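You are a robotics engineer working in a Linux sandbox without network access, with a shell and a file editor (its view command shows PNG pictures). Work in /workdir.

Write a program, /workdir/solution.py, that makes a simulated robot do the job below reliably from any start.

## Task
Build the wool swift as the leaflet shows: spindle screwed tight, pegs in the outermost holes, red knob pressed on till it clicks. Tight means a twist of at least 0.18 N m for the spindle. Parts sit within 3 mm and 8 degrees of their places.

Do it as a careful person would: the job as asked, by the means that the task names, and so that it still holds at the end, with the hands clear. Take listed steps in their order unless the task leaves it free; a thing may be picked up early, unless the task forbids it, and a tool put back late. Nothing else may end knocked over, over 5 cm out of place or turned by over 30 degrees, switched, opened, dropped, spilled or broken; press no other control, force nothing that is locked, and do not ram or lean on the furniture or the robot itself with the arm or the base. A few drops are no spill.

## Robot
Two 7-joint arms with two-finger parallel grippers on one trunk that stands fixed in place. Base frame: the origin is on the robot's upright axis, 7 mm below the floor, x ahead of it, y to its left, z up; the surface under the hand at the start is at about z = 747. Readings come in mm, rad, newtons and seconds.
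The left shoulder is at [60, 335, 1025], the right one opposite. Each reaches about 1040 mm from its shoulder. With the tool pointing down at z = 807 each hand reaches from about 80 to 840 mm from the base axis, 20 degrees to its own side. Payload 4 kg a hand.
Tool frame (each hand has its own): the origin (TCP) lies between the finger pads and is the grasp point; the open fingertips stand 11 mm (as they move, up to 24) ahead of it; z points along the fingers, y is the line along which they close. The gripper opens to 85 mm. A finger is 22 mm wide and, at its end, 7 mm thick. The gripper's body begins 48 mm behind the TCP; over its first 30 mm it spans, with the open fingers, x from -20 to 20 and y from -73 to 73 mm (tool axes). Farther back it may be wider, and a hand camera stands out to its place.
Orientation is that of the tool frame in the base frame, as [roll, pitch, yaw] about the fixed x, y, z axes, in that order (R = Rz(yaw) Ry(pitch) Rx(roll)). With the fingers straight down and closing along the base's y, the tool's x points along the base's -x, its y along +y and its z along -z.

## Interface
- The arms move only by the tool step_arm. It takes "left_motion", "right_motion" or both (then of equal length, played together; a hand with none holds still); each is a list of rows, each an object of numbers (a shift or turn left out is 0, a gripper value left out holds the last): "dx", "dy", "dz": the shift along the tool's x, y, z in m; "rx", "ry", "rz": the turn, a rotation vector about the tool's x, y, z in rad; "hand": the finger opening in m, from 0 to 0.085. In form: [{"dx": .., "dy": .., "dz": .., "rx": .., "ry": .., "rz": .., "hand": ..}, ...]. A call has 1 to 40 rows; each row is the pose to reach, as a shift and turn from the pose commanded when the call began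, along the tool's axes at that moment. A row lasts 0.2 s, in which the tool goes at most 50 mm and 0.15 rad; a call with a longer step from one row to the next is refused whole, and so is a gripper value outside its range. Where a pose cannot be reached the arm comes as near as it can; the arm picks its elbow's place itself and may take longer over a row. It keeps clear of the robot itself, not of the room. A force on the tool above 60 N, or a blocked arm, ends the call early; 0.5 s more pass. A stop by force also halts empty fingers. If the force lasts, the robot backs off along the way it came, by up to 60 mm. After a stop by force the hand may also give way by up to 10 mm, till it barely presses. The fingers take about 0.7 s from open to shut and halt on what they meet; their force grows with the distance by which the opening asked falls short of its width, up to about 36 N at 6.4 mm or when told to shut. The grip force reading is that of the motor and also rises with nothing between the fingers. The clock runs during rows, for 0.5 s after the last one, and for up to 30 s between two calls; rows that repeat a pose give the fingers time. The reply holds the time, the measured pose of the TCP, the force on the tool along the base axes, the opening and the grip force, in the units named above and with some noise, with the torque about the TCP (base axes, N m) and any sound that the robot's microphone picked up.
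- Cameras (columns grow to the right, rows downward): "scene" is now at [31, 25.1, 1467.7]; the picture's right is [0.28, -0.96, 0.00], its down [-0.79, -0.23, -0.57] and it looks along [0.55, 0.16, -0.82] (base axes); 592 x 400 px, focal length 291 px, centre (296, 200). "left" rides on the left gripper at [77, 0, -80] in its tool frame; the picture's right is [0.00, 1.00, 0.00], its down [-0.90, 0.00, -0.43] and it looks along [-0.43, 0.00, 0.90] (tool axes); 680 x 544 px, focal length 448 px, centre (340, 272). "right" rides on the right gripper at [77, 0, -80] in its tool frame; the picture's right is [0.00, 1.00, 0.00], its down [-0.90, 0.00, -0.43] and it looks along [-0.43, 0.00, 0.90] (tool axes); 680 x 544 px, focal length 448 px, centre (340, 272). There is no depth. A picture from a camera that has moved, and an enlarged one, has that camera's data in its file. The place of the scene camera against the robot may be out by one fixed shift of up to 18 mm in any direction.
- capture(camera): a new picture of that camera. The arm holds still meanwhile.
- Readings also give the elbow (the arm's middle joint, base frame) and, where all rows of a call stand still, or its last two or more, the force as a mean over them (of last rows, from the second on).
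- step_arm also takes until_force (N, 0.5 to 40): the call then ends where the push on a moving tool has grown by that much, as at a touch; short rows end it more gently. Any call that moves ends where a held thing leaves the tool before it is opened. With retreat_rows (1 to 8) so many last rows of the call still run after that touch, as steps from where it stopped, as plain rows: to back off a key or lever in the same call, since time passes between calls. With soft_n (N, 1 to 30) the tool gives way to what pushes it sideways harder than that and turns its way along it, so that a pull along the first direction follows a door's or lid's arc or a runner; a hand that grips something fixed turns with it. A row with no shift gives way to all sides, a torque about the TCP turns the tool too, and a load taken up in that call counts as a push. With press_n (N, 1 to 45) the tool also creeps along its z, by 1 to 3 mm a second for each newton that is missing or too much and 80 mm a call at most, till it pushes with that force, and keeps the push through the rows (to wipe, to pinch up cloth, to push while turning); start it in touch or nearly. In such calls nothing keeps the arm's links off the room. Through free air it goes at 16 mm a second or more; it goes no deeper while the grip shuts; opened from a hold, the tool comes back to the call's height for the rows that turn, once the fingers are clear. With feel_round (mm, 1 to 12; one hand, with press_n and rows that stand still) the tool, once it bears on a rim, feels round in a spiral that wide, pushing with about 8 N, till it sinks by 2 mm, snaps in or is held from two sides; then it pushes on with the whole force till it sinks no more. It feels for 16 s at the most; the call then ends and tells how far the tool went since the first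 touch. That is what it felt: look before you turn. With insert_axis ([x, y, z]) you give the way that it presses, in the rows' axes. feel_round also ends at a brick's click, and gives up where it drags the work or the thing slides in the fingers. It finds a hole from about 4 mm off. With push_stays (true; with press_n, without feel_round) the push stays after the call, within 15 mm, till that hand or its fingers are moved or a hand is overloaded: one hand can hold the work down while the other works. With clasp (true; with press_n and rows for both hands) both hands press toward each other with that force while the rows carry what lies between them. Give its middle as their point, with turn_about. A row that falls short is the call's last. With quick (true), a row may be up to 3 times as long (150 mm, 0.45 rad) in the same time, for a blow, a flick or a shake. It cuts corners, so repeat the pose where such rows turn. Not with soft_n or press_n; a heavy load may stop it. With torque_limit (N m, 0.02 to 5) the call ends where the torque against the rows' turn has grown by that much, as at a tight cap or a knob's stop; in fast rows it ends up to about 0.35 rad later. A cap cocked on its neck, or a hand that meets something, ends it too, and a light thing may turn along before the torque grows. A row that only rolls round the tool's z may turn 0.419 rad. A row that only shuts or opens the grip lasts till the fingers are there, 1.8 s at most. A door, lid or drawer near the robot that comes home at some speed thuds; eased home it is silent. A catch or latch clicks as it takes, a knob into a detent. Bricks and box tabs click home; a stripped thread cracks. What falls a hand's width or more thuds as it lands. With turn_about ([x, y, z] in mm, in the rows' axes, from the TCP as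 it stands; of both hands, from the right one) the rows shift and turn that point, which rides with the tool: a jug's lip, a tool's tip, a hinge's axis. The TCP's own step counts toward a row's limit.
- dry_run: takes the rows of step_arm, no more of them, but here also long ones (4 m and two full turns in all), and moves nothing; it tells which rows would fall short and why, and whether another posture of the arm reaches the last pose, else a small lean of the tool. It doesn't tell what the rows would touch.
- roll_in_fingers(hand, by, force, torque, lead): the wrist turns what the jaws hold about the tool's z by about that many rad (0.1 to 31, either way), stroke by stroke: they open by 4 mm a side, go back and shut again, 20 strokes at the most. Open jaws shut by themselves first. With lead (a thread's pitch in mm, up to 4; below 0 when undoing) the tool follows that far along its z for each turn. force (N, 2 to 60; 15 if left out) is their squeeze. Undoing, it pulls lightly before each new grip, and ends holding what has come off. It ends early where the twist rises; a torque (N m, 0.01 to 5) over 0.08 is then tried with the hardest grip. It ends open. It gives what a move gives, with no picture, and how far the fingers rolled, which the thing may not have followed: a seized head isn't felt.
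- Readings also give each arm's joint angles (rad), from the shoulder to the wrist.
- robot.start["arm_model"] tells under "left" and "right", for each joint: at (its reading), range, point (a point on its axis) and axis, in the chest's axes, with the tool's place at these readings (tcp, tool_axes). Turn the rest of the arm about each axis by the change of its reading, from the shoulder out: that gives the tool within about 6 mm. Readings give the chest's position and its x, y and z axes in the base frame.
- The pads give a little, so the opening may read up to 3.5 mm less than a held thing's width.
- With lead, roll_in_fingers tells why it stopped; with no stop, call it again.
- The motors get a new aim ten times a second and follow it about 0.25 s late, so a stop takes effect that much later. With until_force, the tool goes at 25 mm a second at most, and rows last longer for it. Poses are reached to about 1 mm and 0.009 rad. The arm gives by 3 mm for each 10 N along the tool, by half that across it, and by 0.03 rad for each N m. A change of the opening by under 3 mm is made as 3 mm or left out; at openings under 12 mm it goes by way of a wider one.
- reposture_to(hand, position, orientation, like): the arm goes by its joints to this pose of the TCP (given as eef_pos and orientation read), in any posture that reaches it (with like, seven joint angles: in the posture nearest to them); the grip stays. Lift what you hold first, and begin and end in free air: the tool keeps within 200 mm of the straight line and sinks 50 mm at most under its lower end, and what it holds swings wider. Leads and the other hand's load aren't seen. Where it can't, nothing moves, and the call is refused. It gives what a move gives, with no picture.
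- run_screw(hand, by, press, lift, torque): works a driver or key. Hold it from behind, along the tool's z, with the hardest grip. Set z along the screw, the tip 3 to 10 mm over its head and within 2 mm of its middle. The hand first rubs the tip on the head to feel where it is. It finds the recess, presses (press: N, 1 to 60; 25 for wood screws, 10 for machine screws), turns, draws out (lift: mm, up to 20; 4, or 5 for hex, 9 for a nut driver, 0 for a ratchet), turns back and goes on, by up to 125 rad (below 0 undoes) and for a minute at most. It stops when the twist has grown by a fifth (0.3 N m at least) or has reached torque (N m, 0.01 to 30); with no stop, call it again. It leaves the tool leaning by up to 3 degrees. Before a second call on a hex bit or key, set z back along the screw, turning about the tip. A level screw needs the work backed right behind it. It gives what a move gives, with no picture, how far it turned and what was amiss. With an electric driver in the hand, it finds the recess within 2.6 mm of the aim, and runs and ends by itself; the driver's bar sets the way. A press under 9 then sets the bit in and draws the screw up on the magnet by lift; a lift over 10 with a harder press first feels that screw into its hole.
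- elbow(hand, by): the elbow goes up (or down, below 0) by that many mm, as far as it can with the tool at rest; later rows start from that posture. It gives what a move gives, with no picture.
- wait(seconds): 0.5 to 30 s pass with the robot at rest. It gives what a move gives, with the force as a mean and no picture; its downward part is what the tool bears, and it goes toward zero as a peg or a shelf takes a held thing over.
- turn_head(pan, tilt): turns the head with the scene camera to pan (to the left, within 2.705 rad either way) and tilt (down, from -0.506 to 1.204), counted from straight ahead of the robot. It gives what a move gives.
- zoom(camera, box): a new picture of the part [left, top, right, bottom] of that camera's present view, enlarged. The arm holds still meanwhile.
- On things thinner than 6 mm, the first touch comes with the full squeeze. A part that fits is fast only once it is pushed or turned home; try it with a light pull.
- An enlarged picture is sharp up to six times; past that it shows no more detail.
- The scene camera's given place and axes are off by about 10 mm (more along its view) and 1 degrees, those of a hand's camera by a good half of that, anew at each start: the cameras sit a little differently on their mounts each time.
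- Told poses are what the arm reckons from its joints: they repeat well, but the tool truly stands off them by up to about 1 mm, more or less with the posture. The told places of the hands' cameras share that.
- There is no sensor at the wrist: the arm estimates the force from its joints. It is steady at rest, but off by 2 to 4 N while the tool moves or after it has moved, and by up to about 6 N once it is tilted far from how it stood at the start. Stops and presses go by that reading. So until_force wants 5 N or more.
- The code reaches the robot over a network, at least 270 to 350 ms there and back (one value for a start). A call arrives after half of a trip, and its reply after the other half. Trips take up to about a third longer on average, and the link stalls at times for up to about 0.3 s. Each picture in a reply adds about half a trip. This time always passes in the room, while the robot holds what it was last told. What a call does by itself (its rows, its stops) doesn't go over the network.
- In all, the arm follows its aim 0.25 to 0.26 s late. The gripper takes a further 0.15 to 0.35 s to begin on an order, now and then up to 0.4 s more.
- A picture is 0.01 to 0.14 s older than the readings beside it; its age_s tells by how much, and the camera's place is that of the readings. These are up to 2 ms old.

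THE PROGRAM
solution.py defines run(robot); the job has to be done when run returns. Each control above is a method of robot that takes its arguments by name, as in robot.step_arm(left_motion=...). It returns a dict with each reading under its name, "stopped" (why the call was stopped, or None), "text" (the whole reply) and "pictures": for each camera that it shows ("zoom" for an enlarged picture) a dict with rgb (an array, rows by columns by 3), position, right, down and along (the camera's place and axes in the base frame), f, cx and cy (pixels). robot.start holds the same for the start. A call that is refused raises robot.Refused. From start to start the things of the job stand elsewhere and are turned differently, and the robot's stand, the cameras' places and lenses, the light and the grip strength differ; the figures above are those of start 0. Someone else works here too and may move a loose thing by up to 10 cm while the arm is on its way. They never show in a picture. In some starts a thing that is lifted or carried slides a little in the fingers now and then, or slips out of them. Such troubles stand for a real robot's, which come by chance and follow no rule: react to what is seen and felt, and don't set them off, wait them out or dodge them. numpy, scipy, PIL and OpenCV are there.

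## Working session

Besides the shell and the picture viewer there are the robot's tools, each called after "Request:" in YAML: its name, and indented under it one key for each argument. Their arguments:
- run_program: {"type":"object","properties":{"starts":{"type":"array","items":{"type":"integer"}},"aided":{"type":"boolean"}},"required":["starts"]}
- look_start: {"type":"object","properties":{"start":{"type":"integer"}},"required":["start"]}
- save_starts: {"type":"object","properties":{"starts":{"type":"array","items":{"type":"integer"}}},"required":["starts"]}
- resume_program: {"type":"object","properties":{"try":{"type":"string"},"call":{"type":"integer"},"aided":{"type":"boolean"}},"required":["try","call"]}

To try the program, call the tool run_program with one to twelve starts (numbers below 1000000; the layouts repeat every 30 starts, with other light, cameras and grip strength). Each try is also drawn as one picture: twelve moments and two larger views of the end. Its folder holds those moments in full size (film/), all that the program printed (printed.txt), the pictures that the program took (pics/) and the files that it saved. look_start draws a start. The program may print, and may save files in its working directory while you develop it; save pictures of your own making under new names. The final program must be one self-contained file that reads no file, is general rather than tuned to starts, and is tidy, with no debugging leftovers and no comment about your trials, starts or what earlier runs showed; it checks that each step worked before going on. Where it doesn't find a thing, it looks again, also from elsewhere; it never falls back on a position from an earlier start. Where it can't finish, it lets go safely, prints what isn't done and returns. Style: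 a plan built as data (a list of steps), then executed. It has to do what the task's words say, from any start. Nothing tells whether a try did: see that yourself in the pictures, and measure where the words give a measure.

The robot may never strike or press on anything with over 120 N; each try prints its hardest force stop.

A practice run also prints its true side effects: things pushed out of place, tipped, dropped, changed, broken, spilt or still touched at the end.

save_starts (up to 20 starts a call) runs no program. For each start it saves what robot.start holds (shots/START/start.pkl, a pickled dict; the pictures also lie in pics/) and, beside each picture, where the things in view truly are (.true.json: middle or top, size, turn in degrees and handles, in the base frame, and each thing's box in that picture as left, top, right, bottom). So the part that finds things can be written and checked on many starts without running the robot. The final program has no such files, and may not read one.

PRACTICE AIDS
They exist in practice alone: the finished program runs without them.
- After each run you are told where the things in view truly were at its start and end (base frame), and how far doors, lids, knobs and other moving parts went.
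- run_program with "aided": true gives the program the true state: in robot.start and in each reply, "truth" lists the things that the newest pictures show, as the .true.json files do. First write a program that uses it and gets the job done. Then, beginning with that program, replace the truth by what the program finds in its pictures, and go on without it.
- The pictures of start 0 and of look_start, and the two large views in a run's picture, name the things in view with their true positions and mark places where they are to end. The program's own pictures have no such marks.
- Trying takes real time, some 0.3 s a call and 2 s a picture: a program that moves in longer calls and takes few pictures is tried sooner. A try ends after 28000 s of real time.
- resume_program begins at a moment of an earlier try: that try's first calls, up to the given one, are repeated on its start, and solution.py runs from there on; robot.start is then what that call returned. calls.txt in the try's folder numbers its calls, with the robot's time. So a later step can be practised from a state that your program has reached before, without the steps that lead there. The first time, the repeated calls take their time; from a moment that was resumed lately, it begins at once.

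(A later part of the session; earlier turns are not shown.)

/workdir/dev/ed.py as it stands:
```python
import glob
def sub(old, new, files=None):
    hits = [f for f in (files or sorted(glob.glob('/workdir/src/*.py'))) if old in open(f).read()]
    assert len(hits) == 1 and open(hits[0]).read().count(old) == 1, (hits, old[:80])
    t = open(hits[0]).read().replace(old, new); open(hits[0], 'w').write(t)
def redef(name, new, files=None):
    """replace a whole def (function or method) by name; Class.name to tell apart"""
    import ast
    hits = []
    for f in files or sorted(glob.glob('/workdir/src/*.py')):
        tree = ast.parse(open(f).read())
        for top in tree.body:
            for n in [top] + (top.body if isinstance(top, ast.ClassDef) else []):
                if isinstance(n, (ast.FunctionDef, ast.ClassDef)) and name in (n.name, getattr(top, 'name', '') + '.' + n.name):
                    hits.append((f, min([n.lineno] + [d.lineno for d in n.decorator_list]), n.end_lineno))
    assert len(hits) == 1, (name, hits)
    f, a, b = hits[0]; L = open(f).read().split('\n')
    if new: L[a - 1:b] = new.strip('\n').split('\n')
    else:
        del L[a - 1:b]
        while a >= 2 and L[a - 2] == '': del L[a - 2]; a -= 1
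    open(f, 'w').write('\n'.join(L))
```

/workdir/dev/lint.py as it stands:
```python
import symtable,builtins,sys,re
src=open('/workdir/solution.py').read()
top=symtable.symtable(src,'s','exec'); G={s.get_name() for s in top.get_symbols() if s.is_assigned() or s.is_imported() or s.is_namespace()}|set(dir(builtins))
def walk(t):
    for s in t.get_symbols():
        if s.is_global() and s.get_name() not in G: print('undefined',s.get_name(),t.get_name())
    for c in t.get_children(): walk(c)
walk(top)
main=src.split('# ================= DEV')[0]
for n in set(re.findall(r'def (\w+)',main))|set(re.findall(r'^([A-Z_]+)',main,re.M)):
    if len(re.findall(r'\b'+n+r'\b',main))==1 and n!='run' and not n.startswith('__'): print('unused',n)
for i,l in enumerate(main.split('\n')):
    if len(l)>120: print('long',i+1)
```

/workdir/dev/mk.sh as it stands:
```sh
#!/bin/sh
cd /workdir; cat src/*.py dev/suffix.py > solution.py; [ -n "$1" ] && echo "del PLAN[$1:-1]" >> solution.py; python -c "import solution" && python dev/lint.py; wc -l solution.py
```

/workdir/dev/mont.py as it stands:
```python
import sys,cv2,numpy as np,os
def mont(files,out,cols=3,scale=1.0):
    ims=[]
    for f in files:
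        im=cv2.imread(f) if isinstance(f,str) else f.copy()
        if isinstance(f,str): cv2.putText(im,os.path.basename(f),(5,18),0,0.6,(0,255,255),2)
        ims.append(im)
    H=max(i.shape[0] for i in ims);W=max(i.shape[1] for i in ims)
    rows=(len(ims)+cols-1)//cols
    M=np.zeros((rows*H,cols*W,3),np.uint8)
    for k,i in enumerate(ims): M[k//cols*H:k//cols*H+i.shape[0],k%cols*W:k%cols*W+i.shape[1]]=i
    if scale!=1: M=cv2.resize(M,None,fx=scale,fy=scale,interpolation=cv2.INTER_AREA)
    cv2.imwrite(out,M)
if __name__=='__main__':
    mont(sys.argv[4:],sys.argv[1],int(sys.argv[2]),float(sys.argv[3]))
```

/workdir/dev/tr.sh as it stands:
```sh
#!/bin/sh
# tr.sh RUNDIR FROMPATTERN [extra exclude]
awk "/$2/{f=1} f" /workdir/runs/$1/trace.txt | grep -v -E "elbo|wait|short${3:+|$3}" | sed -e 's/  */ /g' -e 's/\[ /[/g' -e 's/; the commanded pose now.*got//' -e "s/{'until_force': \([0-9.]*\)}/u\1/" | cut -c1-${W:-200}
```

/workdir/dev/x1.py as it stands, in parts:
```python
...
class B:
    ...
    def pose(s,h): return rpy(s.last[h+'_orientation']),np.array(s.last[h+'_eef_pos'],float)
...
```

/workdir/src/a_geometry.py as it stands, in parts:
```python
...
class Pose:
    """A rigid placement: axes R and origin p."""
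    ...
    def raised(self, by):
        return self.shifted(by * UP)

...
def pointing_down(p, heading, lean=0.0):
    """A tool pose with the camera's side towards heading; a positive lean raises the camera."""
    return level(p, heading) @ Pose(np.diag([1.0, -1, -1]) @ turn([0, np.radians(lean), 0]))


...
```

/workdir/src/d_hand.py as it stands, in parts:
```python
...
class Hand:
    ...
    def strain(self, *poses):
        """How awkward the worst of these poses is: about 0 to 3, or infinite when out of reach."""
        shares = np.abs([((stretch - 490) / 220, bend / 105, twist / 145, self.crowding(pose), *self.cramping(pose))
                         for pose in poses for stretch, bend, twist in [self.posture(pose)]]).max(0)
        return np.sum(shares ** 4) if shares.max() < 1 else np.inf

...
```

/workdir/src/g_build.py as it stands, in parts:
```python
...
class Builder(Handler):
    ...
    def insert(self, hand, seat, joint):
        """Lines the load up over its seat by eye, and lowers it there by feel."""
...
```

```bash
cd /workdir && cat > tmp/e.py <<'E'
import sys; sys.path.insert(0,'/workdir/dev')
from ed import *
redef('routes','''
    def routes(self, hand, goal):
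        """Lists of poses to pass between going up and coming down: the lowest first, then those by a detour."""
        start, upper = hand.pose, max(hand.pose.p[2], goal.p[2])
        for height in np.arange(min(start.p[2], goal.p[2]), self.table.height + 420, 20):
            a, b = (pose.raised(max(0, height - pose.p[2])) for pose in (start, goal))
            yield [a, b]
            if hand.load and height >= upper + 70:
                # A load is rather drawn aside, to where it has room to turn, than lifted high.
                way = [pose.raised(-70) for pose in [a, *hand.way(a, b)]]
                marks = way[len(way) // 2], way[0], way[-1]
                for y, x, aim, place in itertools.product((0, 100, -100), (0, -70, -140, 70, -210), marks, marks):
                    yield [way[0], Pose(aim.R, place.p + (x, y, 0)), way[-1]]
        stops = [pointing_down((x, y * hand.sign, self.table.height + up), heading)
                 for up in (200, 280) for x, y in ((480, 250), (420, 60), (480, 450)) for heading in range(0, 360, 45)]
        for stop, (first_lift, last_lift) in itertools.product(stops, itertools.product((0, 60, 130), repeat=2)):
            if hand.strain(stop) < 1.5:
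                yield [start.raised(first_lift), stop, goal.raised(last_lift)]
''')
E
python tmp/e.py; export OMP_NUM_THREADS=1 OPENBLAS_NUM_THREADS=1; timeout 570 python dev/plan.py 1 2 4 6 7 8 11 12 13 14 15 16 17 20 21 25 27
```

```text
1 site [545.  75.] h-165 cpu 32 t 651 relay foot relay spindle leanl45 via:lower arm H f38 b35 s70 w150 l160 u122 k130 p103 p103 p103 p103
2 site [455.  45.] h75 cpu 38 t 565 relay foot leanr70 via:spindle via:upper arm H f38 b35 s170 w150 l114 u122 k130 p103 p103 p103 p103
4 site [485.  30.] h-30 cpu 29 t 626 relay foot leanr54 via:spindle via:lower arm H f38 b35 s60 w150 l120 u122 k130 p103 p103 p103 p103
6 site [455.  45.] h45 cpu 31 t 584 relay spindle leanl54 via:lower arm via:upper arm H s58 b35 f110 w150 l119 u122 k150 p103 p103 p103 p103
7 site [440.  75.] h-15 cpu 26 t 548 leanr45 via:upper arm H b35 f38 s130 w150 l114 u122 k130 p103 p103 p103 p103
8 site [455. -15.] h45 cpu 26 t 547 leanl45 via:lower arm H b35 f38 s70 w150 l120 u122 k130 p103 p103 p103 p103
11 site [485.  15.] h165 cpu 26 t 544 leanl45 via:lower arm via:upper arm H b35 f38 s40 w150 l120 u121 k150 p103 p103 p103 p103
12 site [380. 165.] h-45 cpu 26 t 548 leanr54 via:upper arm H b35 f38 s70 w150 l114 u122 k130 p103 p103 p103 p103
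13 site [455. -30.] h45 cpu 30 t 563 relay spindle via:foot leanl54 via:lower arm via:upper arm H s58 b35 f40 w150 l120 u122 k149 p103 p103 p103 p103
14 site [485.  30.] h-165 cpu 26 t 568 leanl54 via:lower arm H b35 f38 s58 w150 l120 u121 k130 p103 p103 p103 p103
15 site [425. -15.] h60 cpu 31 t 589 via:foot relay spindle leanl45 via:lower arm via:upper arm H b35 f310 s69 w150 l120 u122 k130 p103 p103 p103 p103
16 site [530.  60.] h120 cpu 41 t 565 relay foot leanr70 via:spindle H f38 b35 s100 w150 l114 u121 k130 p103 p103 p103 p103
17 site [470.  15.] h105 cpu 31 t 585 relay spindle leanl45 via:lower arm H b35 f38 s70 w150 l120 u121 k150 p103 p136 p103 p103
20 site [395.  60.] h15 cpu 29 t 626 relay spindle leanl45 via:lower arm via:upper arm H b35 f70 s70 w150 l120 u122 k150 p103 p103 p103 p103
21 site [395. -60.] h-45 cpu 29 t 583 relay spindle leanr45 via:lower arm via:upper arm via:peg 1 H b35 f38 s90 w150 l310 u122 k130 p106 p103 p103 p103
25 site [470.  30.] h-120 cpu 31 t 614 relay foot relay spindle leanl54 via:lower arm H f38 b50 s70 w150 l119 u122 k150 p103 p103 p103 p103
27 site [395. 150.] h165 cpu 29 t 602 relay foot via:foot via:foot leanr45 H f169 b35 s130 w150 l114 u170 k150 p103 p103 p103 p103
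```

```bash
cd /workdir && sh dev/mk.sh
```

```text
1881 solution.py
```

Request:
run_program:
  starts: [30,31,32,33,35,36,38,39,42,43,46,49]
  aided: true

```text
start 30: the program ran to its end; ended at 1382 s after 517 calls; force stops 0; side effects: none; picture: runs/041_start30/film.png
truly, at the start (base frame, mm): swift base middle [426.0, 121.0, 745.0], turned 22.0 degrees; cross foot middle [515.0, 279.0, 745.0], turned 9.0 degrees; thick washer middle [484.0, -199.0, 760.0], turned 151.0 degrees; swift arm middle [542.0, 575.0, 744.0], turned 4.0 degrees; swift arm middle [497.0, 512.0, 744.0], turned 5.0 degrees; skein peg middle [446.0, -104.0, 798.0], turned 151.0 degrees; skein peg middle [490.0, -128.0, 798.0], turned 151.0 degrees; skein peg middle [533.0, -152.0, 798.0], turned 151.0 degrees; skein peg middle [577.0, -177.0, 798.0], turned 151.0 degrees; spindle middle [591.0, 14.0, 754.0], turned 101.0 degrees; red knob middle [543.0, -232.0, 767.0], turned -119.0 degrees; drilled block middle [494.0, -171.0, 749.0], turned -119.0 degrees; leaflet middle [837.0, 26.0, 868.0], turned -87.0 degrees
truly, at the end (base frame, mm): swift base middle [438.0, 181.0, 745.0], turned -2.0 degrees; cross foot middle [437.0, 181.0, 745.0], turned -91.0 degrees; thick washer middle [438.0, 181.0, 798.0], turned -96.0 degrees; swift arm middle [437.0, 181.0, 811.0], turned -48.0 degrees; swift arm middle [437.0, 180.0, 811.0], turned -137.0 degrees; skein peg middle [295.0, 336.0, 861.0], turned 132.0 degrees; skein peg middle [591.0, 325.0, 861.0], turned 44.0 degrees; skein peg middle [580.0, 25.0, 861.0], turned -47.0 degrees; skein peg middle [285.0, 36.0, 861.0], turned 178.0 degrees; spindle middle [438.0, 181.0, 785.0], turned 137.0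 degrees; red knob middle [438.0, 181.0, 831.0], turned 13.0 degrees; drilled block middle [494.0, -171.0, 749.0], turned -119.0 degrees
The swift is built.

start 31: the program ran to its end; ended at 2122 s after 745 calls; force stops 0; side effects: none; picture: runs/041_start31/film.png
truly, at the start (base frame, mm): swift base middle [574.0, -30.0, 742.0], turned 165.0 degrees; cross foot middle [679.0, 95.0, 742.0], turned 165.0 degrees; thick washer middle [540.0, -307.0, 758.0], turned 147.0 degrees; swift arm middle [810.0, 211.0, 741.0], turned 5.0 degrees; swift arm middle [673.0, 317.0, 741.0], turned 12.0 degrees; skein peg middle [508.0, -209.0, 795.0], turned 147.0 degrees; skein peg middle [550.0, -236.0, 795.0], turned 147.0 degrees; skein peg middle [592.0, -263.0, 795.0], turned 147.0 degrees; skein peg middle [634.0, -290.0, 795.0], turned 147.0 degrees; spindle middle [740.0, -361.0, 752.0], turned 85.0 degrees; red knob middle [596.0, -343.0, 764.0], turned -123.0 degrees; drilled block middle [552.0, -279.0, 746.0], turned -123.0 degrees
truly, at the end (base frame, mm): swift base middle [574.0, -30.0, 742.0], turned 165.0 degrees; cross foot middle [665.0, 160.0, 748.0], turned 178.0 degrees; thick washer middle [540.0, -307.0, 758.0], turned 147.0 degrees; swift arm middle [810.0, 211.0, 741.0], turned 5.0 degrees; swift arm middle [673.0, 317.0, 741.0], turned 12.0 degrees; skein peg middle [508.0, -209.0, 795.0], turned 147.0 degrees; skein peg middle [550.0, -236.0, 795.0], turned 147.0 degrees; skein peg middle [592.0, -263.0, 795.0], turned 147.0 degrees; skein peg middle [634.0, -290.0, 795.0], turned 147.0 degrees; spindle middle [740.0, -361.0, 752.0], turned 85.0 degrees; red knob middle [596.0, -343.0, 764.0], turned -123.0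 degrees; drilled block middle [552.0, -279.0, 746.0], turned -123.0 degrees
lay the base where there is room: the left hand was stopped: stopped in row 8 (left hand): the held thing left the tool; the commanded pose is now the measured one
lay the base where there is room: there is no way to get at the foot
lay the base where there is room: there is no way to get at the foot
lay the base where there is room: the foot is nowhere to be seen
lay the base where there is room: the foot is nowhere to be seen
lay the base where there is room: the foot is nowhere to be seen
lay the base where there is room: the foot is nowhere to be seen
lay the base where there is room: there is no way to get at the foot
Not done: lay the base where there is room; cross the foot over the base; screw the spindle in tight; put the washer on; put the lower arm on; cross the upper arm over it; press the knob on till it clicks; push peg 1 into an outermost hole; push peg 2 into an outermost hole; push peg 3 into an outermost hole; push peg 4 into an outermost hole; press the knob on again if it has popped off; stand clear

start 32: the program ran to its end; ended at 1341 s after 522 calls; force stops 0; side effects: none; picture: runs/041_start32/film.png
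truly, at the start (base frame, mm): swift base middle [556.0, 1.0, 751.0], turned 79.0 degrees; cross foot middle [450.0, 122.0, 751.0], turned -87.0 degrees; thick washer middle [514.0, -332.0, 766.0], turned 167.0 degrees; swift arm middle [674.0, 11.0, 750.0], turned 86.0 degrees; swift arm middle [696.0, 312.0, 750.0], turned -16.0 degrees; skein peg middle [450.0, -251.0, 804.0], turned 167.0 degrees; skein peg middle [499.0, -262.0, 804.0], turned 167.0 degrees; skein peg middle [548.0, -273.0, 804.0], turned 167.0 degrees; skein peg middle [597.0, -284.0, 804.0], turned 167.0 degrees; spindle middle [617.0, -467.0, 760.0], turned 120.0 degrees; red knob middle [579.0, -347.0, 773.0], turned -103.0 degrees; drilled block middle [516.0, -301.0, 755.0], turned -103.0 degrees; wool ball middle [778.0, -597.0, 772.0], turned -137.0 degrees
truly, at the end (base frame, mm): swift base middle [456.0, 49.0, 751.0], turned 75.0 degrees; cross foot middle [456.0, 49.0, 751.0], turned -14.0 degrees; thick washer middle [456.0, 48.0, 804.0], turned -45.0 degrees; swift arm middle [456.0, 49.0, 816.0], turned -60.0 degrees; swift arm middle [456.0, 49.0, 816.0], turned -149.0 degrees; skein peg middle [352.0, 231.0, 867.0], turned 0.0 degrees; skein peg middle [636.0, 158.0, 867.0], turned 31.0 degrees; skein peg middle [277.0, -60.0, 867.0], turned 91.0 degrees; skein peg middle [560.0, -133.0, 867.0], turned 165.0 degrees; spindle middle [456.0, 49.0, 791.0], turned 41.0 degrees; red knob middle [456.0, 49.0, 837.0], turned 44.0 degrees; drilled block middle [516.0, -302.0, 755.0], turned -103.0 degrees; wool ball middle [778.0, -597.0, 772.0], turned -137.0 degrees; wool ball middle [829.0, -502.0, 772.0], turned 173.0 degrees
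lay the base where there is room: the left hand was stopped: stopped in row 5 (left hand): the held thing left the tool; the commanded pose is now the measured one
cross the foot over the base: the left hand was stopped: stopped in row 10 (left hand): the held thing left the tool; the commanded pose is now the measured one
The swift is built.

start 33: the program ran to its end; ended at 1104 s after 419 calls; force stops 0; side effects: none; picture: runs/041_start33/film.png
truly, at the start (base frame, mm): swift base middle [569.0, -26.0, 755.0], turned 41.0 degrees; cross foot middle [541.0, 115.0, 755.0], turned -169.0 degrees; thick washer middle [530.0, -379.0, 771.0], turned -168.0 degrees; swift arm middle [557.0, 295.0, 754.0], turned -2.0 degrees; swift arm middle [572.0, 401.0, 754.0], turned 13.0 degrees; skein peg middle [439.0, -333.0, 808.0], turned -168.0 degrees; skein peg middle [487.0, -322.0, 808.0], turned -168.0 degrees; skein peg middle [536.0, -312.0, 808.0], turned -168.0 degrees; skein peg middle [585.0, -301.0, 808.0], turned -168.0 degrees; spindle middle [684.0, -279.0, 765.0], turned 166.0 degrees; red knob middle [596.0, -365.0, 777.0], turned -78.0 degrees; drilled block middle [519.0, -351.0, 759.0], turned -78.0 degrees
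truly, at the end (base frame, mm): swift base middle [513.0, -8.0, 755.0], turned -17.0 degrees; cross foot middle [513.0, -8.0, 755.0], turned 74.0 degrees; thick washer middle [513.0, -8.0, 809.0], turned -78.0 degrees; swift arm middle [513.0, -8.0, 821.0], turned 29.0 degrees; swift arm middle [513.0, -8.0, 821.0], turned 118.0 degrees; skein peg middle [697.0, 92.0, 871.0], turned -106.0 degrees; skein peg middle [416.0, 177.0, 871.0], turned -17.0 degrees; skein peg middle [329.0, -108.0, 871.0], turned 74.0 degrees; skein peg middle [611.0, -194.0, 871.0], turned -167.0 degrees; spindle middle [513.0, -8.0, 796.0], turned 27.0 degrees; red knob middle [513.0, -8.0, 842.0], turned 13.0 degrees; drilled block middle [518.0, -352.0, 759.0], turned -78.0 degrees
The swift is built.

start 35: the program ran to its end; ended at 1388 s after 518 calls; force stops 0; side effects: none; picture: runs/041_start35/film.png
truly, at the start (base frame, mm): swift base middle [393.0, 34.0, 755.0], turned 58.0 degrees; cross foot middle [611.0, 176.0, 755.0], turned 135.0 degrees; thick washer middle [546.0, -377.0, 770.0], turned 152.0 degrees; swift arm middle [594.0, 349.0, 754.0], turned -5.0 degrees; swift arm middle [555.0, 435.0, 754.0], turned -3.0 degrees; skein peg middle [505.0, -282.0, 808.0], turned 152.0 degrees; skein peg middle [550.0, -305.0, 808.0], turned 152.0 degrees; skein peg middle [594.0, -328.0, 808.0], turned 152.0 degrees; skein peg middle [638.0, -352.0, 808.0], turned 152.0 degrees; spindle middle [426.0, -365.0, 766.0], turned 119.0 degrees; red knob middle [605.0, -408.0, 777.0], turned -118.0 degrees; drilled block middle [555.0, -348.0, 759.0], turned -118.0 degrees; wool ball middle [814.0, -492.0, 776.0], turned -131.0 degrees; wool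 ball middle [855.0, -392.0, 776.0], turned 179.0 degrees
truly, at the end (base frame, mm): swift base middle [473.0, 32.0, 755.0], turned -17.0 degrees; cross foot middle [473.0, 32.0, 755.0], turned 75.0 degrees; thick washer middle [473.0, 32.0, 808.0], turned -47.0 degrees; swift arm middle [474.0, 32.0, 821.0], turned 29.0 degrees; swift arm middle [474.0, 32.0, 821.0], turned 118.0 degrees; skein peg middle [657.0, 134.0, 871.0], turned -91.0 degrees; skein peg middle [375.0, 217.0, 871.0], turned -2.0 degrees; skein peg middle [290.0, -69.0, 871.0], turned 89.0 degrees; skein peg middle [571.0, -153.0, 871.0], turned 163.0 degrees; spindle middle [473.0, 32.0, 795.0], turned 41.0 degrees; red knob middle [473.0, 32.0, 841.0], turned 42.0 degrees; drilled block middle [556.0, -348.0, 759.0], turned -118.0 degrees; wool ball middle [814.0, -492.0, 776.0], turned -131.0 degrees
The swift is built.

start 36: the program ran to its end; ended at 1201 s after 452 calls; force stops 0; side effects: none; picture: runs/041_start36/film.png
truly, at the start (base frame, mm): swift base middle [540.0, 87.0, 756.0], turned -9.0 degrees; cross foot middle [614.0, 274.0, 756.0], turned 174.0 degrees; thick washer middle [516.0, -324.0, 772.0], turned 172.0 degrees; swift arm middle [627.0, 217.0, 755.0], turned -3.0 degrees; swift arm middle [659.0, 372.0, 755.0], turned 1.0 degrees; skein peg middle [446.0, -249.0, 809.0], turned 172.0 degrees; skein peg middle [495.0, -256.0, 809.0], turned 172.0 degrees; skein peg middle [545.0, -263.0, 809.0], turned 172.0 degrees; skein peg middle [594.0, -269.0, 809.0], turned 172.0 degrees; spindle middle [456.0, -11.0, 766.0], turned 46.0 degrees; red knob middle [583.0, -333.0, 778.0], turned -98.0 degrees; drilled block middle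 [515.0, -294.0, 760.0], turned -98.0 degrees; leaflet middle [816.0, -58.0, 880.0], turned -87.0 degrees
truly, at the end (base frame, mm): swift base middle [455.0, 43.0, 756.0], turned 43.0 degrees; cross foot middle [455.0, 43.0, 756.0], turned 135.0 degrees; thick washer middle [455.0, 44.0, 810.0], turned -61.0 degrees; swift arm middle [455.0, 44.0, 822.0], turned 178.0 degrees; swift arm middle [455.0, 44.0, 822.0], turned -91.0 degrees; skein peg middle [245.0, 52.0, 872.0], turned 88.0 degrees; skein peg middle [461.0, 253.0, 873.0], turned -2.0 degrees; skein peg middle [666.0, 35.0, 873.0], turned -92.0 degrees; skein peg middle [449.0, -165.0, 873.0], turned 163.0 degrees; spindle middle [455.0, 43.0, 797.0], turned 158.0 degrees; red knob middle [455.0, 43.0, 843.0], turned 29.0 degrees; drilled block middle [514.0, -295.0, 760.0], turned -98.0 degrees; wool ball middle [796.0, -513.0, 777.0], turned -133.0 degrees
The swift is built.

start 38: the program ran to its end; ended at 1158 s after 430 calls; force stops 0; side effects: none; picture: runs/041_start38/film.png
truly, at the start (base frame, mm): swift base middle [485.0, -110.0, 742.0], turned 7.0 degrees; cross foot middle [438.0, 86.0, 742.0], turned 42.0 degrees; thick washer middle [523.0, -386.0, 758.0], turned -172.0 degrees; swift arm middle [628.0, 272.0, 741.0], turned 6.0 degrees; swift arm middle [548.0, 378.0, 741.0], turned -8.0 degrees; skein peg middle [434.0, -333.0, 795.0], turned -172.0 degrees; skein peg middle [484.0, -326.0, 795.0], turned -172.0 degrees; skein peg middle [533.0, -318.0, 795.0], turned -172.0 degrees; skein peg middle [583.0, -311.0, 795.0], turned -172.0 degrees; spindle middle [273.0, -163.0, 752.0], turned 130.0 degrees; red knob middle [589.0, -376.0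, 764.0], turned -82.0 degrees; drilled block middle [514.0, -357.0, 746.0], turned -82.0 degrees; wool ball middle [744.0, -551.0, 763.0], turned -133.0 degrees; wool ball middle [790.0, -453.0, 763.0], turned 177.0 degrees; leaflet middle [798.0, -134.0, 866.0], turned -91.0 degrees
truly, at the end (base frame, mm): swift base middle [451.0, -12.0, 742.0], turned 44.0 degrees; cross foot middle [451.0, -12.0, 742.0], turned -44.0 degrees; thick washer middle [451.0, -11.0, 795.0], turned -63.0 degrees; swift arm middle [451.0, -12.0, 808.0], turned 0.0 degrees; swift arm middle [451.0, -12.0, 808.0], turned 90.0 degrees; skein peg middle [661.0, -13.0, 858.0], turned -105.0 degrees; skein peg middle [450.0, 198.0, 858.0], turned -15.0 degrees; skein peg middle [241.0, -12.0, 858.0], turned 75.0 degrees; skein peg middle [451.0, -223.0, 858.0], turned -165.0 degrees; spindle middle [451.0, -12.0, 783.0], turned 164.0 degrees; red knob middle [451.0, -12.0, 828.0], turned 30.0 degrees; drilled block middle [513.0, -357.0, 746.0], turned -81.0 degrees; wool ball middle [744.0, -551.0, 763.0], turned -133.0 degrees; wool ball middle [790.0, -453.0, 763.0], turned 177.0 degrees
The swift is built.

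start 39: the program ran to its end; ended at 1239 s after 464 calls; force stops 0; side effects: none; picture: runs/041_start39/film.png
truly, at the start (base frame, mm): swift base middle [562.0, -221.0, 752.0], turned 3.0 degrees; cross foot middle [626.0, 106.0, 752.0], turned -123.0 degrees; thick washer middle [576.0, -381.0, 767.0], turned -175.0 degrees; swift arm middle [699.0, 310.0, 751.0], turned -4.0 degrees; swift arm middle [722.0, 401.0, 751.0], turned -10.0 degrees; skein peg middle [491.0, -323.0, 805.0], turned -175.0 degrees; skein peg middle [541.0, -318.0, 805.0], turned -175.0 degrees; skein peg middle [590.0, -314.0, 805.0], turned -175.0 degrees; skein peg middle [640.0, -310.0, 805.0], turned -175.0 degrees; spindle middle [690.0, -107.0, 761.0], turned 154.0 degrees; red knob middle [643.0, -375.0, 774.0], turned -85.0 degrees; drilled block middle [568.0, -351.0, 756.0], turned -85.0 degrees
truly, at the end (base frame, mm): swift base middle [499.0, -43.0, 752.0], turned -45.0 degrees; cross foot middle [499.0, -43.0, 752.0], turned -136.0 degrees; thick washer middle [499.0, -43.0, 805.0], turned -61.0 degrees; swift arm middle [499.0, -43.0, 817.0], turned 0.0 degrees; swift arm middle [499.0, -43.0, 817.0], turned 90.0 degrees; skein peg middle [709.0, -41.0, 868.0], turned -149.0 degrees; skein peg middle [500.0, 167.0, 868.0], turned 14.0 degrees; skein peg middle [289.0, -44.0, 868.0], turned 75.0 degrees; skein peg middle [498.0, -253.0, 868.0], turned -164.0 degrees; spindle middle [499.0, -43.0, 792.0], turned 164.0 degrees; red knob middle [499.0, -43.0, 838.0], turned 31.0 degrees; drilled block middle [568.0, -351.0, 756.0], turned -85.0 degrees
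lay the base where there is room: the right fingers met something on their way down
The swift is built.

start 42: the program ran to its end; ended at 1430 s after 600 calls; force stops 0; side effects: none; picture: runs/041_start42/film.png
truly, at the start (base frame, mm): swift base middle [482.0, 136.0, 756.0], turned -97.0 degrees; cross foot middle [497.0, 321.0, 756.0], turned -4.0 degrees; thick washer middle [499.0, -231.0, 771.0], turned -171.0 degrees; swift arm middle [525.0, 398.0, 755.0], turned -1.0 degrees; swift arm middle [532.0, 476.0, 755.0], turned 3.0 degrees; skein peg middle [410.0, -180.0, 809.0], turned -171.0 degrees; skein peg middle [459.0, -172.0, 809.0], turned -171.0 degrees; skein peg middle [508.0, -164.0, 809.0], turned -171.0 degrees; skein peg middle [558.0, -156.0, 809.0], turned -171.0 degrees; spindle middle [355.0, -13.0, 766.0], turned 21.0 degrees; red knob middle [565.0, -220.0, 778.0], turned -81.0 degrees; drilled block middle [489.0, -202.0, 760.0], turned -81.0 degrees; leaflet middle [728.0, 50.0, 880.0], turned -91.0 degrees
truly, at the end (base frame, mm): swift base middle [379.0, 164.0, 756.0], turned -45.0 degrees; cross foot middle [379.0, 164.0, 756.0], turned 46.0 degrees; thick washer middle [499.0, -231.0, 771.0], turned -171.0 degrees; swift arm middle [525.0, 398.0, 755.0], turned -1.0 degrees; swift arm middle [532.0, 476.0, 755.0], turned 3.0 degrees; skein peg middle [410.0, -180.0, 809.0], turned -171.0 degrees; skein peg middle [459.0, -172.0, 809.0], turned -171.0 degrees; skein peg middle [508.0, -164.0, 809.0], turned -171.0 degrees; skein peg middle [558.0, -156.0, 809.0], turned -171.0 degrees; spindle middle [325.0, 211.0, 784.0], turned -134.0 degrees; red knob middle [565.0, -220.0, 778.0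], turned -81.0 degrees; drilled block middle [489.0, -202.0, 760.0], turned -81.0 degrees; wool ball middle [810.0, -440.0, 777.0], turned -130.0 degrees
cross the foot over the base: the left fingers met something on their way down
cross the foot over the base: the foot is not where it was
screw the spindle in tight: the left fingers did not close on the part
screw the spindle in tight: the left fingers did not close on the part
screw the spindle in tight: the right fingers did not close on the part
screw the spindle in tight: the left fingers did not close on the part
screw the spindle in tight: the left fingers did not close on the part
screw the spindle in tight: the left fingers did not close on the part
screw the spindle in tight: the left fingers did not close on the part
screw the spindle in tight: the left fingers did not close on the part
Not done: screw the spindle in tight; put the washer on; put the lower arm on; cross the upper arm over it; press the knob on till it clicks; push peg 1 into an outermost hole; push peg 2 into an outermost hole; push peg 3 into an outermost hole; push peg 4 into an outermost hole; press the knob on again if it has popped off; stand clear

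start 43: the program ran to its end; ended at 1129 s after 429 calls; force stops 0; side effects: none; picture: runs/041_start43/film.png
truly, at the start (base frame, mm): swift base middle [482.0, 123.0, 751.0], turned 78.0 degrees; cross foot middle [709.0, 254.0, 751.0], turned -12.0 degrees; thick washer middle [575.0, -356.0, 767.0], turned -153.0 degrees; swift arm middle [600.0, 440.0, 750.0], turned 176.0 degrees; swift arm middle [575.0, 360.0, 750.0], turned 4.0 degrees; skein peg middle [474.0, -333.0, 804.0], turned -153.0 degrees; skein peg middle [519.0, -311.0, 804.0], turned -153.0 degrees; skein peg middle [564.0, -289.0, 804.0], turned -153.0 degrees; skein peg middle [609.0, -266.0, 804.0], turned -153.0 degrees; spindle middle [537.0, -126.0, 761.0], turned 121.0 degrees; red knob middle [635.0, -326.0, 773.0], turned -63.0 degrees; drilled block middle [557.0, -331.0, 755.0], turned -63.0 degrees; leaflet middle [811.0, -49.0, 875.0], turned -77.0 degrees
truly, at the end (base frame, mm): swift base middle [442.0, 92.0, 751.0], turned 44.0 degrees; cross foot middle [442.0, 92.0, 751.0], turned -45.0 degrees; thick washer middle [442.0, 92.0, 805.0], turned -59.0 degrees; swift arm middle [442.0, 92.0, 817.0], turned 88.0 degrees; swift arm middle [442.0, 92.0, 817.0], turned 177.0 degrees; skein peg middle [232.0, 102.0, 867.0], turned 88.0 degrees; skein peg middle [448.0, 302.0, 867.0], turned 13.0 degrees; skein peg middle [653.0, 82.0, 867.0], turned -92.0 degrees; skein peg middle [436.0, -117.0, 867.0], turned -151.0 degrees; spindle middle [442.0, 92.0, 792.0], turned 30.0 degrees; red knob middle [442.0, 92.0, 837.0], turned 29.0 degrees; drilled block middle [556.0, -332.0, 755.0], turned -63.0 degrees
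The swift is built.

start 46: the program ran to its end; ended at 1386 s after 561 calls; force stops 0; side effects: none; picture: runs/041_start46/film.png
truly, at the start (base frame, mm): swift base middle [580.0, 193.0, 753.0], turned -177.0 degrees; cross foot middle [577.0, 62.0, 753.0], turned 158.0 degrees; thick washer middle [580.0, -291.0, 768.0], turned -179.0 degrees; swift arm middle [633.0, 249.0, 752.0], turned -1.0 degrees; swift arm middle [733.0, 330.0, 752.0], turned 2.0 degrees; skein peg middle [498.0, -228.0, 806.0], turned -179.0 degrees; skein peg middle [548.0, -227.0, 806.0], turned -179.0 degrees; skein peg middle [598.0, -225.0, 806.0], turned -179.0 degrees; skein peg middle [648.0, -224.0, 806.0], turned -179.0 degrees; spindle middle [654.0, -366.0, 762.0], turned 90.0 degrees; red knob middle [647.0, -289.0, 775.0], turned -89.0 degrees; drilled block middle [574.0, -261.0, 757.0], turned -89.0 degrees
truly, at the end (base frame, mm): swift base middle [533.0, 63.0, 753.0], turned 120.0 degrees; cross foot middle [533.0, 63.0, 753.0], turned -151.0 degrees; thick washer middle [533.0, 64.0, 806.0], turned -98.0 degrees; swift arm middle [533.0, 63.0, 818.0], turned 75.0 degrees; swift arm middle [533.0, 63.0, 818.0], turned 166.0 degrees; skein peg middle [737.0, 11.0, 869.0], turned -62.0 degrees; skein peg middle [588.0, 266.0, 869.0], turned 1.0 degrees; skein peg middle [329.0, 116.0, 869.0], turned 91.0 degrees; skein peg middle [478.0, -140.0, 869.0], turned -165.0 degrees; spindle middle [533.0, 63.0, 793.0], turned -130.0 degrees; red knob middle [533.0, 63.0, 839.0], turned 16.0 degrees; drilled block middle [573.0, -261.0, 757.0], turned -89.0 degrees
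cross the foot over the base: the foot is not seen in its place
cross the foot over the base: the foot is not seen in its place
put the washer on: the right hand was stopped: stopped in row 5 (right hand): the held thing left the tool; the commanded pose is now the measured one
The swift is built.

start 49: the program ran to its end; ended at 1200 s after 445 calls; force stops 0; side effects: none; picture: runs/041_start49/film.png
truly, at the start (base frame, mm): swift base middle [546.0, -41.0, 748.0], turned -89.0 degrees; cross foot middle [690.0, 432.0, 748.0], turned -174.0 degrees; thick washer middle [606.0, -343.0, 763.0], turned -170.0 degrees; swift arm middle [668.0, 248.0, 747.0], turned 7.0 degrees; swift arm middle [738.0, 345.0, 747.0], turned -2.0 degrees; skein peg middle [515.0, -294.0, 801.0], turned -170.0 degrees; skein peg middle [564.0, -285.0, 801.0], turned -170.0 degrees; skein peg middle [614.0, -276.0, 801.0], turned -170.0 degrees; skein peg middle [663.0, -267.0, 801.0], turned -170.0 degrees; spindle middle [740.0, -100.0, 757.0], turned 59.0 degrees; red knob middle [672.0, -331.0, 770.0], turned -80.0 degrees; drilled block middle [595.0, -315.0, 752.0], turned -80.0 degrees
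truly, at the end (base frame, mm): swift base middle [562.0, 16.0, 748.0], turned -75.0 degrees; cross foot middle [562.0, 16.0, 748.0], turned -166.0 degrees; thick washer middle [562.0, 17.0, 801.0], turned -66.0 degrees; swift arm middle [562.0, 16.0, 814.0], turned 61.0 degrees; swift arm middle [562.0, 16.0, 814.0], turned -29.0 degrees; skein peg middle [747.0, -84.0, 864.0], turned -88.0 degrees; skein peg middle [666.0, 199.0, 864.0], turned -15.0 degrees; skein peg middle [377.0, 118.0, 864.0], turned 76.0 degrees; skein peg middle [459.0, -167.0, 864.0], turned -165.0 degrees; spindle middle [562.0, 16.0, 788.0], turned 164.0 degrees; red knob middle [562.0, 16.0, 834.0], turned 30.0 degrees; drilled block middle [595.0, -315.0, 752.0], turned -79.0 degrees
The swift is built.
```

```bash
cd /workdir; W=170 sh dev/tr.sh 041_start42 "STEP lay the base" "see peg|block|washer|knob|arm" | head -75
```

```text
73 180 STEP lay the base where there is room cpu 44
73 180 site [380. 165. 747.7] h135.0 t0.0 [] table 747.7 [7, 7] [-14.7 -17.5 -6.4]
73 180 pick base
78 202 see base ok 0.76 [482.9 135.6 747.7] h83.2 t0.0 d [-0.5 -0.2 -0. ] [0. 0. 0.] ERR [0.9 -0.4 0.7]
81 211 step r [478.3, 100.7, 772.5] F [-1.0, 1.4, 0.3] g 52.4 u8 
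82 213 step r [478.8, 100.7, 773.2] F [-1.0, 1.7, -1.3] g 30.0 
83 215 picked right [479.1 100.9 802.7] h83.1 t0.5 twist 46/36
85 220 see base HELD ok 0.98 [379.7 164.6 783.2] h134.9 t0.1 d [-0.5 -0.1 0.6] [0. -0.5 -0. ] ERR [0.7 -0.4 0.2]
87 226 step r [404.6, 140.0, 773.5] F [-1.6, -0.1, -1.2] g 30.0 u8 
90 229 see base FAIL 0.75 [379.8 164.8 747.7] h135.6 t0.0 d [-0.2 -0.2 -0. ] [0. 0. 0.6] ERR [-0.2 -0.2 0.7]
93 235 see base ok 1.00 [380.1 165.4 747.7] h135.6 t0.0 d [0.1 0.4 -0. ] [0. 0. 0.6] ERR [0.1 0.4 0.7]
93 235 examine base [380. 165. 767.7] True [380.1 165.4 747.7] h135.6 t0.0 ERR [0.1 0.4 0.7] yaw -44 tilt 0
93 235 STEP cross the foot over the base cpu 55
93 235 pick foot
97 245 see foot ok 0.82 [498.7 320.8 747.7] h176.4 t0.0 d [0.8 -2.4 -0. ] [0. 0. -0.4] ERR [1.7 -0.2 0.7]
101 255 step l [444.5, 323.3, 785.3] F [-1.0, 0.5, 0.9] g 52.4 u8 ["stopped in row 18 (left hand): touch"]
102 256 step l [444.5, 323.3, 785.3] F [-0.6, -0.6, 0.7] g 52.4 u8 ["stopped in row 3 (left hand): touch"]
102 256 TROUBLE the left fingers met something on their way down
109 268 see spindle ok 0.99 [338.9 26.4 764.9] h20.9 t87.3 d [-0. 0.2 -0.3] [0.1 0. -0.1] ERR [-0.2 -2.2 1. ]
109 268 examine spindle [354.8 -15.4 767.7] True [338.9 26.4 764.9] h20.9 t87.3 ERR [-0.2 -2.2 1. ] yaw 21 tilt 90
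116 284 see base ok 1.00 [380.3 165.6 747.7] h135.6 t0.0 d [0.3 0.2 -0. ] [0. 0. 0.] ERR [0.3 0.6 0.7]
116 284 examine base [380.1 165.4 767.7] True [380.3 165.6 747.7] h135.6 t0.0 ERR [0.3 0.6 0.7] yaw -44 tilt 0
122 295 see foot FAIL 0.00 [492.4 315.2 747.7] h176.4 t0.0 d [-6.4 -5.6 0. ] [0. 0. -0.] 
126 308 examine foot [498.7 320.8 767.7] False ERR [70.7 18.8 0.7] yaw -4 tilt 0
130 326 turn r [460.6, -509.5, 1017.0] F [-1.1, 2.3, -1.3] g 84.8 {'pan': 0.05, 'tilt': 0.9} 
138 346 see foot FAIL 0.00 [492.4 315.2 747.7] h176.4 t0.0 d [-6.4 -5.6 0. ] [0. 0. -0.] 
141 358 examine foot [430.5 304.4 754.7] True [427.5 300.1 750.8] h176.5 t0.8 ERR [-0.5 -2. 3.8] yaw -4 tilt 0
143 371 pick foot
147 380 see foot FAIL 0.65 [429.3 301.8 750.8] h176.5 t0.8 d [1.8 1.8 -0. ] [-0. 0. -0.] ERR [1.4 -0.3 3.8]
147 380 TROUBLE the foot is not where it was
151 387 see foot FAIL 0.73 [427.6 300. 750.9] h176.5 t0.8 d [0.2 -0.1 0.1] [0. 0. -0.] ERR [-0.3 -2.1 3.9]
154 399 examine foot [427.5 300. 767.7] True [427.4 300.5 751.2] h176.7 t1.2 ERR [-0.4 -1.6 4.2] yaw -4 tilt 0
156 410 see spindle ok 0.93 [339.4 27.5 764.9] h20.3 t87.3 d [0.5 1.1 -0. ] [-0. -0. -0.5] ERR [-0.2 -1.2 1. ]
156 410 examine spindle [354.8 -15.2 767.7] True [339.4 27.5 764.9] h20.3 t87.3 ERR [-0.2 -1.2 1. ] yaw 21 tilt 90
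164 427 see base ok 1.00 [379.2 163.9 747.7] h135.7 t0.0 d [-1.1 -1.7 0. ] [0. 0. 0.1] ERR [-0.8 -1.1 0.7]
164 427 examine base [380.3 165.6 767.7] True [379.2 163.9 747.7] h135.7 t0.0 ERR [-0.8 -1.1 0.7] yaw -44 tilt 0
169 437 pick foot
173 446 see foot ok 0.69 [436.4 301.3 751.1] h176.5 t1.2 d [9. 0.8 -0.1] [0. 0. -0.3] ERR [8.5 -0.8 4.1]
176 454 step l [401.5, 303.1, 777.2] F [-0.6, -0.1, 0.3] g 52.4 u8 
177 456 step l [402.0, 303.1, 777.2] F [-0.2, -0.5, -0.1] g 30.0 
178 458 picked left [402.5 302.8 807.1] h-3.3 t1.0 twist -3/4
178 458 insert foot
181 465 see foot HELD ok 0.93 [401.3 110. 812.4] h-134.8 t1.3 d [-7.6 0.1 2.7] [-0. -1.2 0.1] ERR [1.4 1.2 1.4]
181 465 see base ok 0.93 [380.4 165.7 747.6] h135.7 t0.0 d [1.2 1.8 -0.1] [0. 0. 0.1] ERR [0.4 0.7 0.6]
188 479 step l [360.9, 145.1, 777.7] F [-0.3, -0.6, 1.6] g 30.0 u7.0 ["stopped in row 17 (left hand): touch"]
189 481 step l [361.1, 145.0, 777.8] F [-0.5, 0.1, -0.1] g 30.0 u7.0 ["stopped in row 4 (left hand): touch"]
189 481 inserted [361.1 145. 777.8] h46.1 t1.2 [0.9 2.4]
195 491 see base ok 0.62 [380.3 166. 747.7] h136.0 t0.0 d [-0.1 0.4 0. ] [0. 0. 0.2] ERR [1.3 2. 0.7]
195 491 see foot ok 0.93 [380.3 166. 746.8] h-134.2 t0.2 d [-0. 0. -0.9] [0.1 -0.1 0. ] ERR [1.3 2. -0.2]
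195 491 MEASURE foot [0. -0.9]
195 491 STEP screw the spindle in tight cpu 114
195 491 pick spindle
201 508 see spindle ok 0.86 [339.6 26.5 764.3] h20.7 t86.5 d [0.3 -0.9 -0.6] [-0.7 -0.3 0.3] ERR [0.3 -2. 1. ]
203 515 step r [356.9, -18.9, 777.6] F [-1.6, 1.0, -0.7] g 60.8 u8 
205 518 step r [357.1, -19.9, 777.9] F [0.7, 0.3, -1.3] g 38.0 
206 520 picked right [357.6 -20.6 807.7] h-69.5 t32.5 twist -32/-41
206 520 insert spindle
210 538 see spindle HELD ok 0.79 [385.2 68. 779.3] h-149.1 t13.7 d [-1.8 -0. 6. ] [0. -0.2 -0. ] ERR [-0.3 0.9 -4.5]
210 538 see base ok 1.00 [379. 164.6 747.6] h135.6 t0.0 d [-1.4 -1.4 -0. ] [0. 0. -0.4] ERR [-0. 0.6 0.6]
210 538 see foot ok 0.91 [379.6 164.3 747.6] h-134.2 t0.0 d [0.6 -0.3 -0. ] [0. 0. 0.4] ERR [0.6 0.3 0.6]
214 548 step r [386.7, 152.1, 815.9] F [-1.4, -0.8, -0.2] g 38.0 u6 ["stopped in row 11 (right hand): touch"]
215 550 step r [386.7, 152.0, 815.9] F [-2.0, -0.4, -0.4] g 38.0 u6 ["stopped in row 4 (right hand): touch"]
215 550 inserted [386.7 152. 815.9] h120.3 t54.3 [0.3 3.4]
222 564 see base ok 0.99 [379.3 164. 747.7] h135.5 t0.0 d [-0.3 -0.3 0.1] [0. 0. -0.1] ERR [0.3 0. 0.7]
224 572 step r [467.9, 77.9, 774.4] F [-0.5, -0.9, -0.8] g 52.4 u8 
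226 575 step r [467.6, 77.3, 775.0] F [-0.4, -1.2, -2.1] g 30.0 
228 580 see base ok 0.45 [379.2 164. 747.7] h136.9 t0.0 d [-0.1 -0. 0. ] [0. 0. 1.4] ERR [0.2 0. 0.7]
228 580 see foot ok 0.90 [379.6 163.6 747.7] h-133.9 t0.0 d [0.4 -0.4 -0. ] [0. 0. -1.] ERR [0.6 -0.4 0.7]
234 593 step l [379.2, 163.0, 812.2] F [0.4, -0.1, -1.9] g 60.0 u8 
239 600 step l [380.0, 163.9, 811.9] F [-1.7, 1.2, -0.6] g 0.0 
239 600 TROUBLE the left fingers did not close on the part
262 650 see base ok 0.90 [380.1 164.3 747.7] h135.7 t0.0 d [0.5 0.6 0. ] [0. 0. -1.2] ERR [1.1 0.3 0.7]
262 650 examine base [379.6 163.6 767.7] True [380.1 164.3 747.7] h135.7 t0.0 ERR [1.1 0.3 0.7] yaw -44 tilt 0
268 663 see base ok 0.98 [379.5 164. 747.7] h135.4 t0.0 d [-0.6 -0.3 -0. ] [0. 0. -0.3] ERR [0.5 -0. 0.7]
270 671 step r [468.7, 76.8, 774.9] F [-0.9, -1.0, -0.9] g 52.4 u8 
```

```bash
cd /workdir && cat dev/show.py dev/slides.py; sed -n '40,$p' dev/lib.py; python dev/show.py 041_start42:201:spindle 041_start42:210:spindle 041_start42:210:spindle:g; grep -h "spindle HELD" runs/03[5-9]*/trace.txt runs/041*/trace.txt | sed -e 's/  */ /g' -e 's/\[ /[/g' | awk '{$1=$2=$3=$4=$5=""; print}' | sed -e 's/\[[^]]*\] h[-0-9.]*//' 
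```

```text
"""show.py RUN:CALL:NAME ... : draws the recorded fit (pose) of these checks"""
exec(open('/workdir/dev/lib.py').read())
ims=[]
for a in sys.argv[1:]:
    run,n,name,*opt=a.split(':')
    r=[r for r in records(run) if r['n']==int(n) and r['name'].startswith(name)][0]
    v=mkview(r); ims.append(label(draw(v,KIT[r['name']],P(r['guess' if opt else 'pose']),CC(r['covers']),k=0.9),a+' %.2f'%r['support']))
tile(ims,min(3,len(ims)))
import re,glob,sys,numpy as np
n=0
for f in sorted(glob.glob('/workdir/runs/%s/trace.txt'%sys.argv[1])):
    fault=False
    for l in open(f):
        fault|='FAULT' in l
        m=re.search(r'see (.*) HELD (\w+) ([\d.]+) .* d \[(.*?)\] \[(.*?)\](.*)',l)
        if m and not fault:
            n+=1; d=np.array(m[4].split(),float); a=np.array(m[5].split(),float)
            if abs(d).max()>2.5 or abs(a).max()>4 or m[2]!='ok': print(f.split('/')[3],l.split()[0],m[1],m[2],m[3],d,a,m[6])
print(n)
def tile(ims,cols,out='/workdir/tmp/m.png'):
    ims=ims+[0*ims[0]]*(-len(ims)%cols)
    cv2.imwrite(out,np.vstack([np.hstack(ims[i:i+cols]) for i in range(0,len(ims),cols)]))
def loadstate(run,name='state2'):
    st=pickle.load(open(f'/workdir/runs/{run}/{name}.pkl','rb')); T=Table.__new__(Table); T.__dict__=st['table']; st['T']=T; return st
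def picview(run,name,st=None,tint=None):
    j=_pic(f'/workdir/runs/{run}/pics/{name}.png'); v=View(j); v.rgb=j['rgb']; v.table_tint=v.greenest_tint() if tint is None else tint
    if st and name[-4:] in('left','ight'):
        m,t,_=st['hands'][name[-1:]=='t' and name[-2]=='h']; v.table_tint=np.median(t,0)
        if m: v.eye=v.eye.nudged(np.median(m,0))
    return v
def picof(run,call):
    """the name of the picture taken in that call"""
    import re
    n=[int(l.split()[0]) for l in open(f'/workdir/runs/{run}/calls.txt') if re.search(r' s (capture|zoom)',l)]
    pics=sorted((f for f in glob.glob(f'/workdir/runs/{run}/pics/*.png') if '/000_' not in f),key=lambda f:int(os.path.basename(f).split('_')[0]))
    return [os.path.basename(p)[:-4] for c,p in zip(n,pics) if c<=call][-2:]
     ok 0.97  t42.8 d [-1. -0.1 -0.6] [0. 0.1 -0. ] ERR [-0.1 -0.6 0.3]
     ok 0.96  t88.1 d [-2.4 0.1 1.7] [-0. -2.1 -0. ] ERR [-0.2 -0.2 -1.5]
     ok 0.76  t89.7 d [-0. -0. 0.1] [0. 0.1 -0. ] ERR [1.3 0.5 2.6]
     ok 0.76  t33.3 d [-0.8 0.1 -0.2] [-0. -0.2 0. ] ERR [-0.5 2. 1.9]
     ok 0.79  t90.0 d [0.1 0. -0. ] [0. 0. -0.] ERR [-0.1 0.4 0.8]
     ok 0.96  t33.5 d [-0.4 0. -0.1] [-0. -0.2 0. ] ERR [0.5 -0.8 -0.2]
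     ok 0.99  t33.3 d [-0.6 -0. -0.4] [0. 0. -0.] ERR [0. 0.4 -0.1]
     ok 0.66  t43.2 d [0.1 0.1 -0.2] [-0. 0.1 0. ] ERR [0. -4.1 5.1]
     ok 0.96  t33.9 d [-0.3 0.1 -0.2] [-0. 0.3 0. ]
     ok 0.95  t42.6 d [-0.1 -0. 0.1] [0. -0.1 -0. ]
     ok 0.77  t89.7 d [-0.7 0. -0.3] [-0. 0.2 0. ]
     ok 0.99  t33.5 d [-0.4 -0. -0.1] [0. -0.1 -0. ]
     ok 0.86  t4.6 d [0.1 -0. -0.4] [-0. 0.1 -0. ]
     ok 0.67  t29.4 d [0.1 0. 0.7] [-0. 0.5 -0. ] ERR [-0.4 -0.6 1.6]
     ok 0.80  t89.4 d [-0.1 0. 0.3] [0. 0.3 -0. ] ERR [0.3 1.7 1.9]
     ok 0.76  t42.4 d [0. 0. 0.4] [-0. -0.2 0. ] ERR [-0.7 2.5 2.1]
     ok 0.67  t42.3 d [-0.1 -0.1 0.2] [0. -0.2 -0. ] ERR [-0.3 2. 2.4]
     ok 0.69  t90.0 d [-0.2 -0. 0.2] [0. -0.2 -0. ] ERR [-0.5 0.2 2.6]
     ok 0.96  t42.3 d [-2.9 -0. 4.1] [-0. -0.4 0. ] ERR [0.1 -0.7 -1.7]
     ok 0.86  t5.3 d [1. -0. 0.4] [-0. -0.4 -0. ] ERR [-0.2 0.3 0. ]
     ok 0.84  t5.4 d [0.6 -0. 0.2] [-0. -0.2 -0. ] ERR [-0.4 0.1 0.4]
     ok 0.81  t33.7 d [-0.2 -0. -0. ] [0. -0. -0.] ERR [-0.1 1. 1.3]
     ok 0.90  t4.9 d [0.5 -0.1 -0.3] [-0. 0. -0.] ERR [1. -0.3 -1. ]
     ok 0.80  t89.9 d [0.1 -0.1 0. ] [-0. 0. 0.] ERR [0.7 0.6 1.4]
     ok 0.80  t42.6 d [-0.5 0. -0.1] [-0. -0.1 0. ] ERR [-0.6 1.7 1.2]
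     ok 0.82  t29.8 d [-0.1 -0. 0.2] [0. 0.2 0. ] ERR [0.7 0.2 0.5]
     ok 0.84  t5.3 d [0.4 -0. 0.1] [-0. -0.3 -0. ] ERR [-0.3 -0.5 0.8]
     ok 0.79  t33.3 d [-0.8 0. -0.1] [-0. -0.2 0. ] ERR [0.4 1.1 1.8]
     ok 0.90  t4.9 d [0.3 -0. -0.3] [-0. 0.1 0. ] ERR [0.6 -0.3 -0.5]
     ok 0.74  t90.0 d [0.4 0.1 0.5] [0. 0.1 -0. ] ERR [-0.1 1.6 1.3]
     ok 0.81  t33.3 d [-0.5 0. -0.5] [-0. 0.1 0. ] ERR [0.3 -0.7 -0.1]
     ok 0.95  t42.3 d [-0.4 0. 0.1] [-0. -0.2 0. ] ERR [0.5 0.2 -2. ]
     ok 0.95  t42.6 d [0.7 -0.1 0.6] [0. -0.1 -0. ] ERR [0.3 -0.6 0.2]
     ok 0.88  t89.9 d [0.3 0. 0.2] [-0. 0. -0.] ERR [-0.3 -0.2 -0. ]
     ok 0.76  t33.1 d [-0.6 0.1 -0.2] [-0. -0.2 0. ] ERR [1. 0.2 -0.4]
     ok 0.80  t89.7 d [-0.6 0. 0.4] [0. 0.2 -0. ] ERR [-0.6 -1.5 1.2]
     ok 0.99  t33.7 d [-0.1 -0. 0.4] [0. -0.2 -0. ] ERR [-0.2 -0.1 0. ]
     ok 0.68  t29.6 d [0.1 -0. 0.7] [0. 0.4 0. ] ERR [-0.3 -0.3 1.3]
     ok 0.53  t30.0 d [-0.6 -0.1 -0.4] [0. -0.1 -0. ] ERR [-0. 0.2 2.1]
     FAIL 0.62  t22.3 d [26.1 0.3 -10.9] [-0. 7.6 -0. ] ERR [-7.8 7.9 23.3]
     ok 0.86  t89.9 d [-0.1 0. -0.1] [0. -0. -0.] ERR [0.3 0.2 0.2]
     ok 0.96  t42.6 d [0.4 0.1 0.4] [-0. -0.1 0. ] ERR [0.2 -0.1 -1. ]
     ok 0.98  t32.8 d [-0.3 0.1 0.1] [-0. -0.2 0. ] ERR [0.1 -0. 0.4]
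     ok 0.79  t89.6 d [-0.2 0. 0.4] [-0. 0.1 0. ] ERR [-0.2 -0.1 0.3]
     ok 0.86  t33.7 d [0.1 0.1 0. ] [-0. 0. 0.] ERR [0.1 -0.6 -0.2]
     ok 0.79  t13.7 d [-1.8 -0. 6. ] [0. -0.2 -0. ] ERR [-0.3 0.9 -4.5]
     ok 0.53  t30.0 d [-0.8 0. -0.1] [-0. 0. 0.] ERR [0.1 -0.4 1.1]
     ok 0.45  t30.8 d [-1.6 0. -1.8] [-0. -1. -0.] ERR [0.7 -0.6 2.2]
     ok 0.80  t90.0 d [0.7 -0.1 0.4] [-0. -0.2 0. ] ERR [-0.1 0.6 0.5]
     ok 0.90  t42.5 d [-0.3 0.1 -0.1] [-0. -0. 0.] ERR [0.7 1.4 0.1]
```

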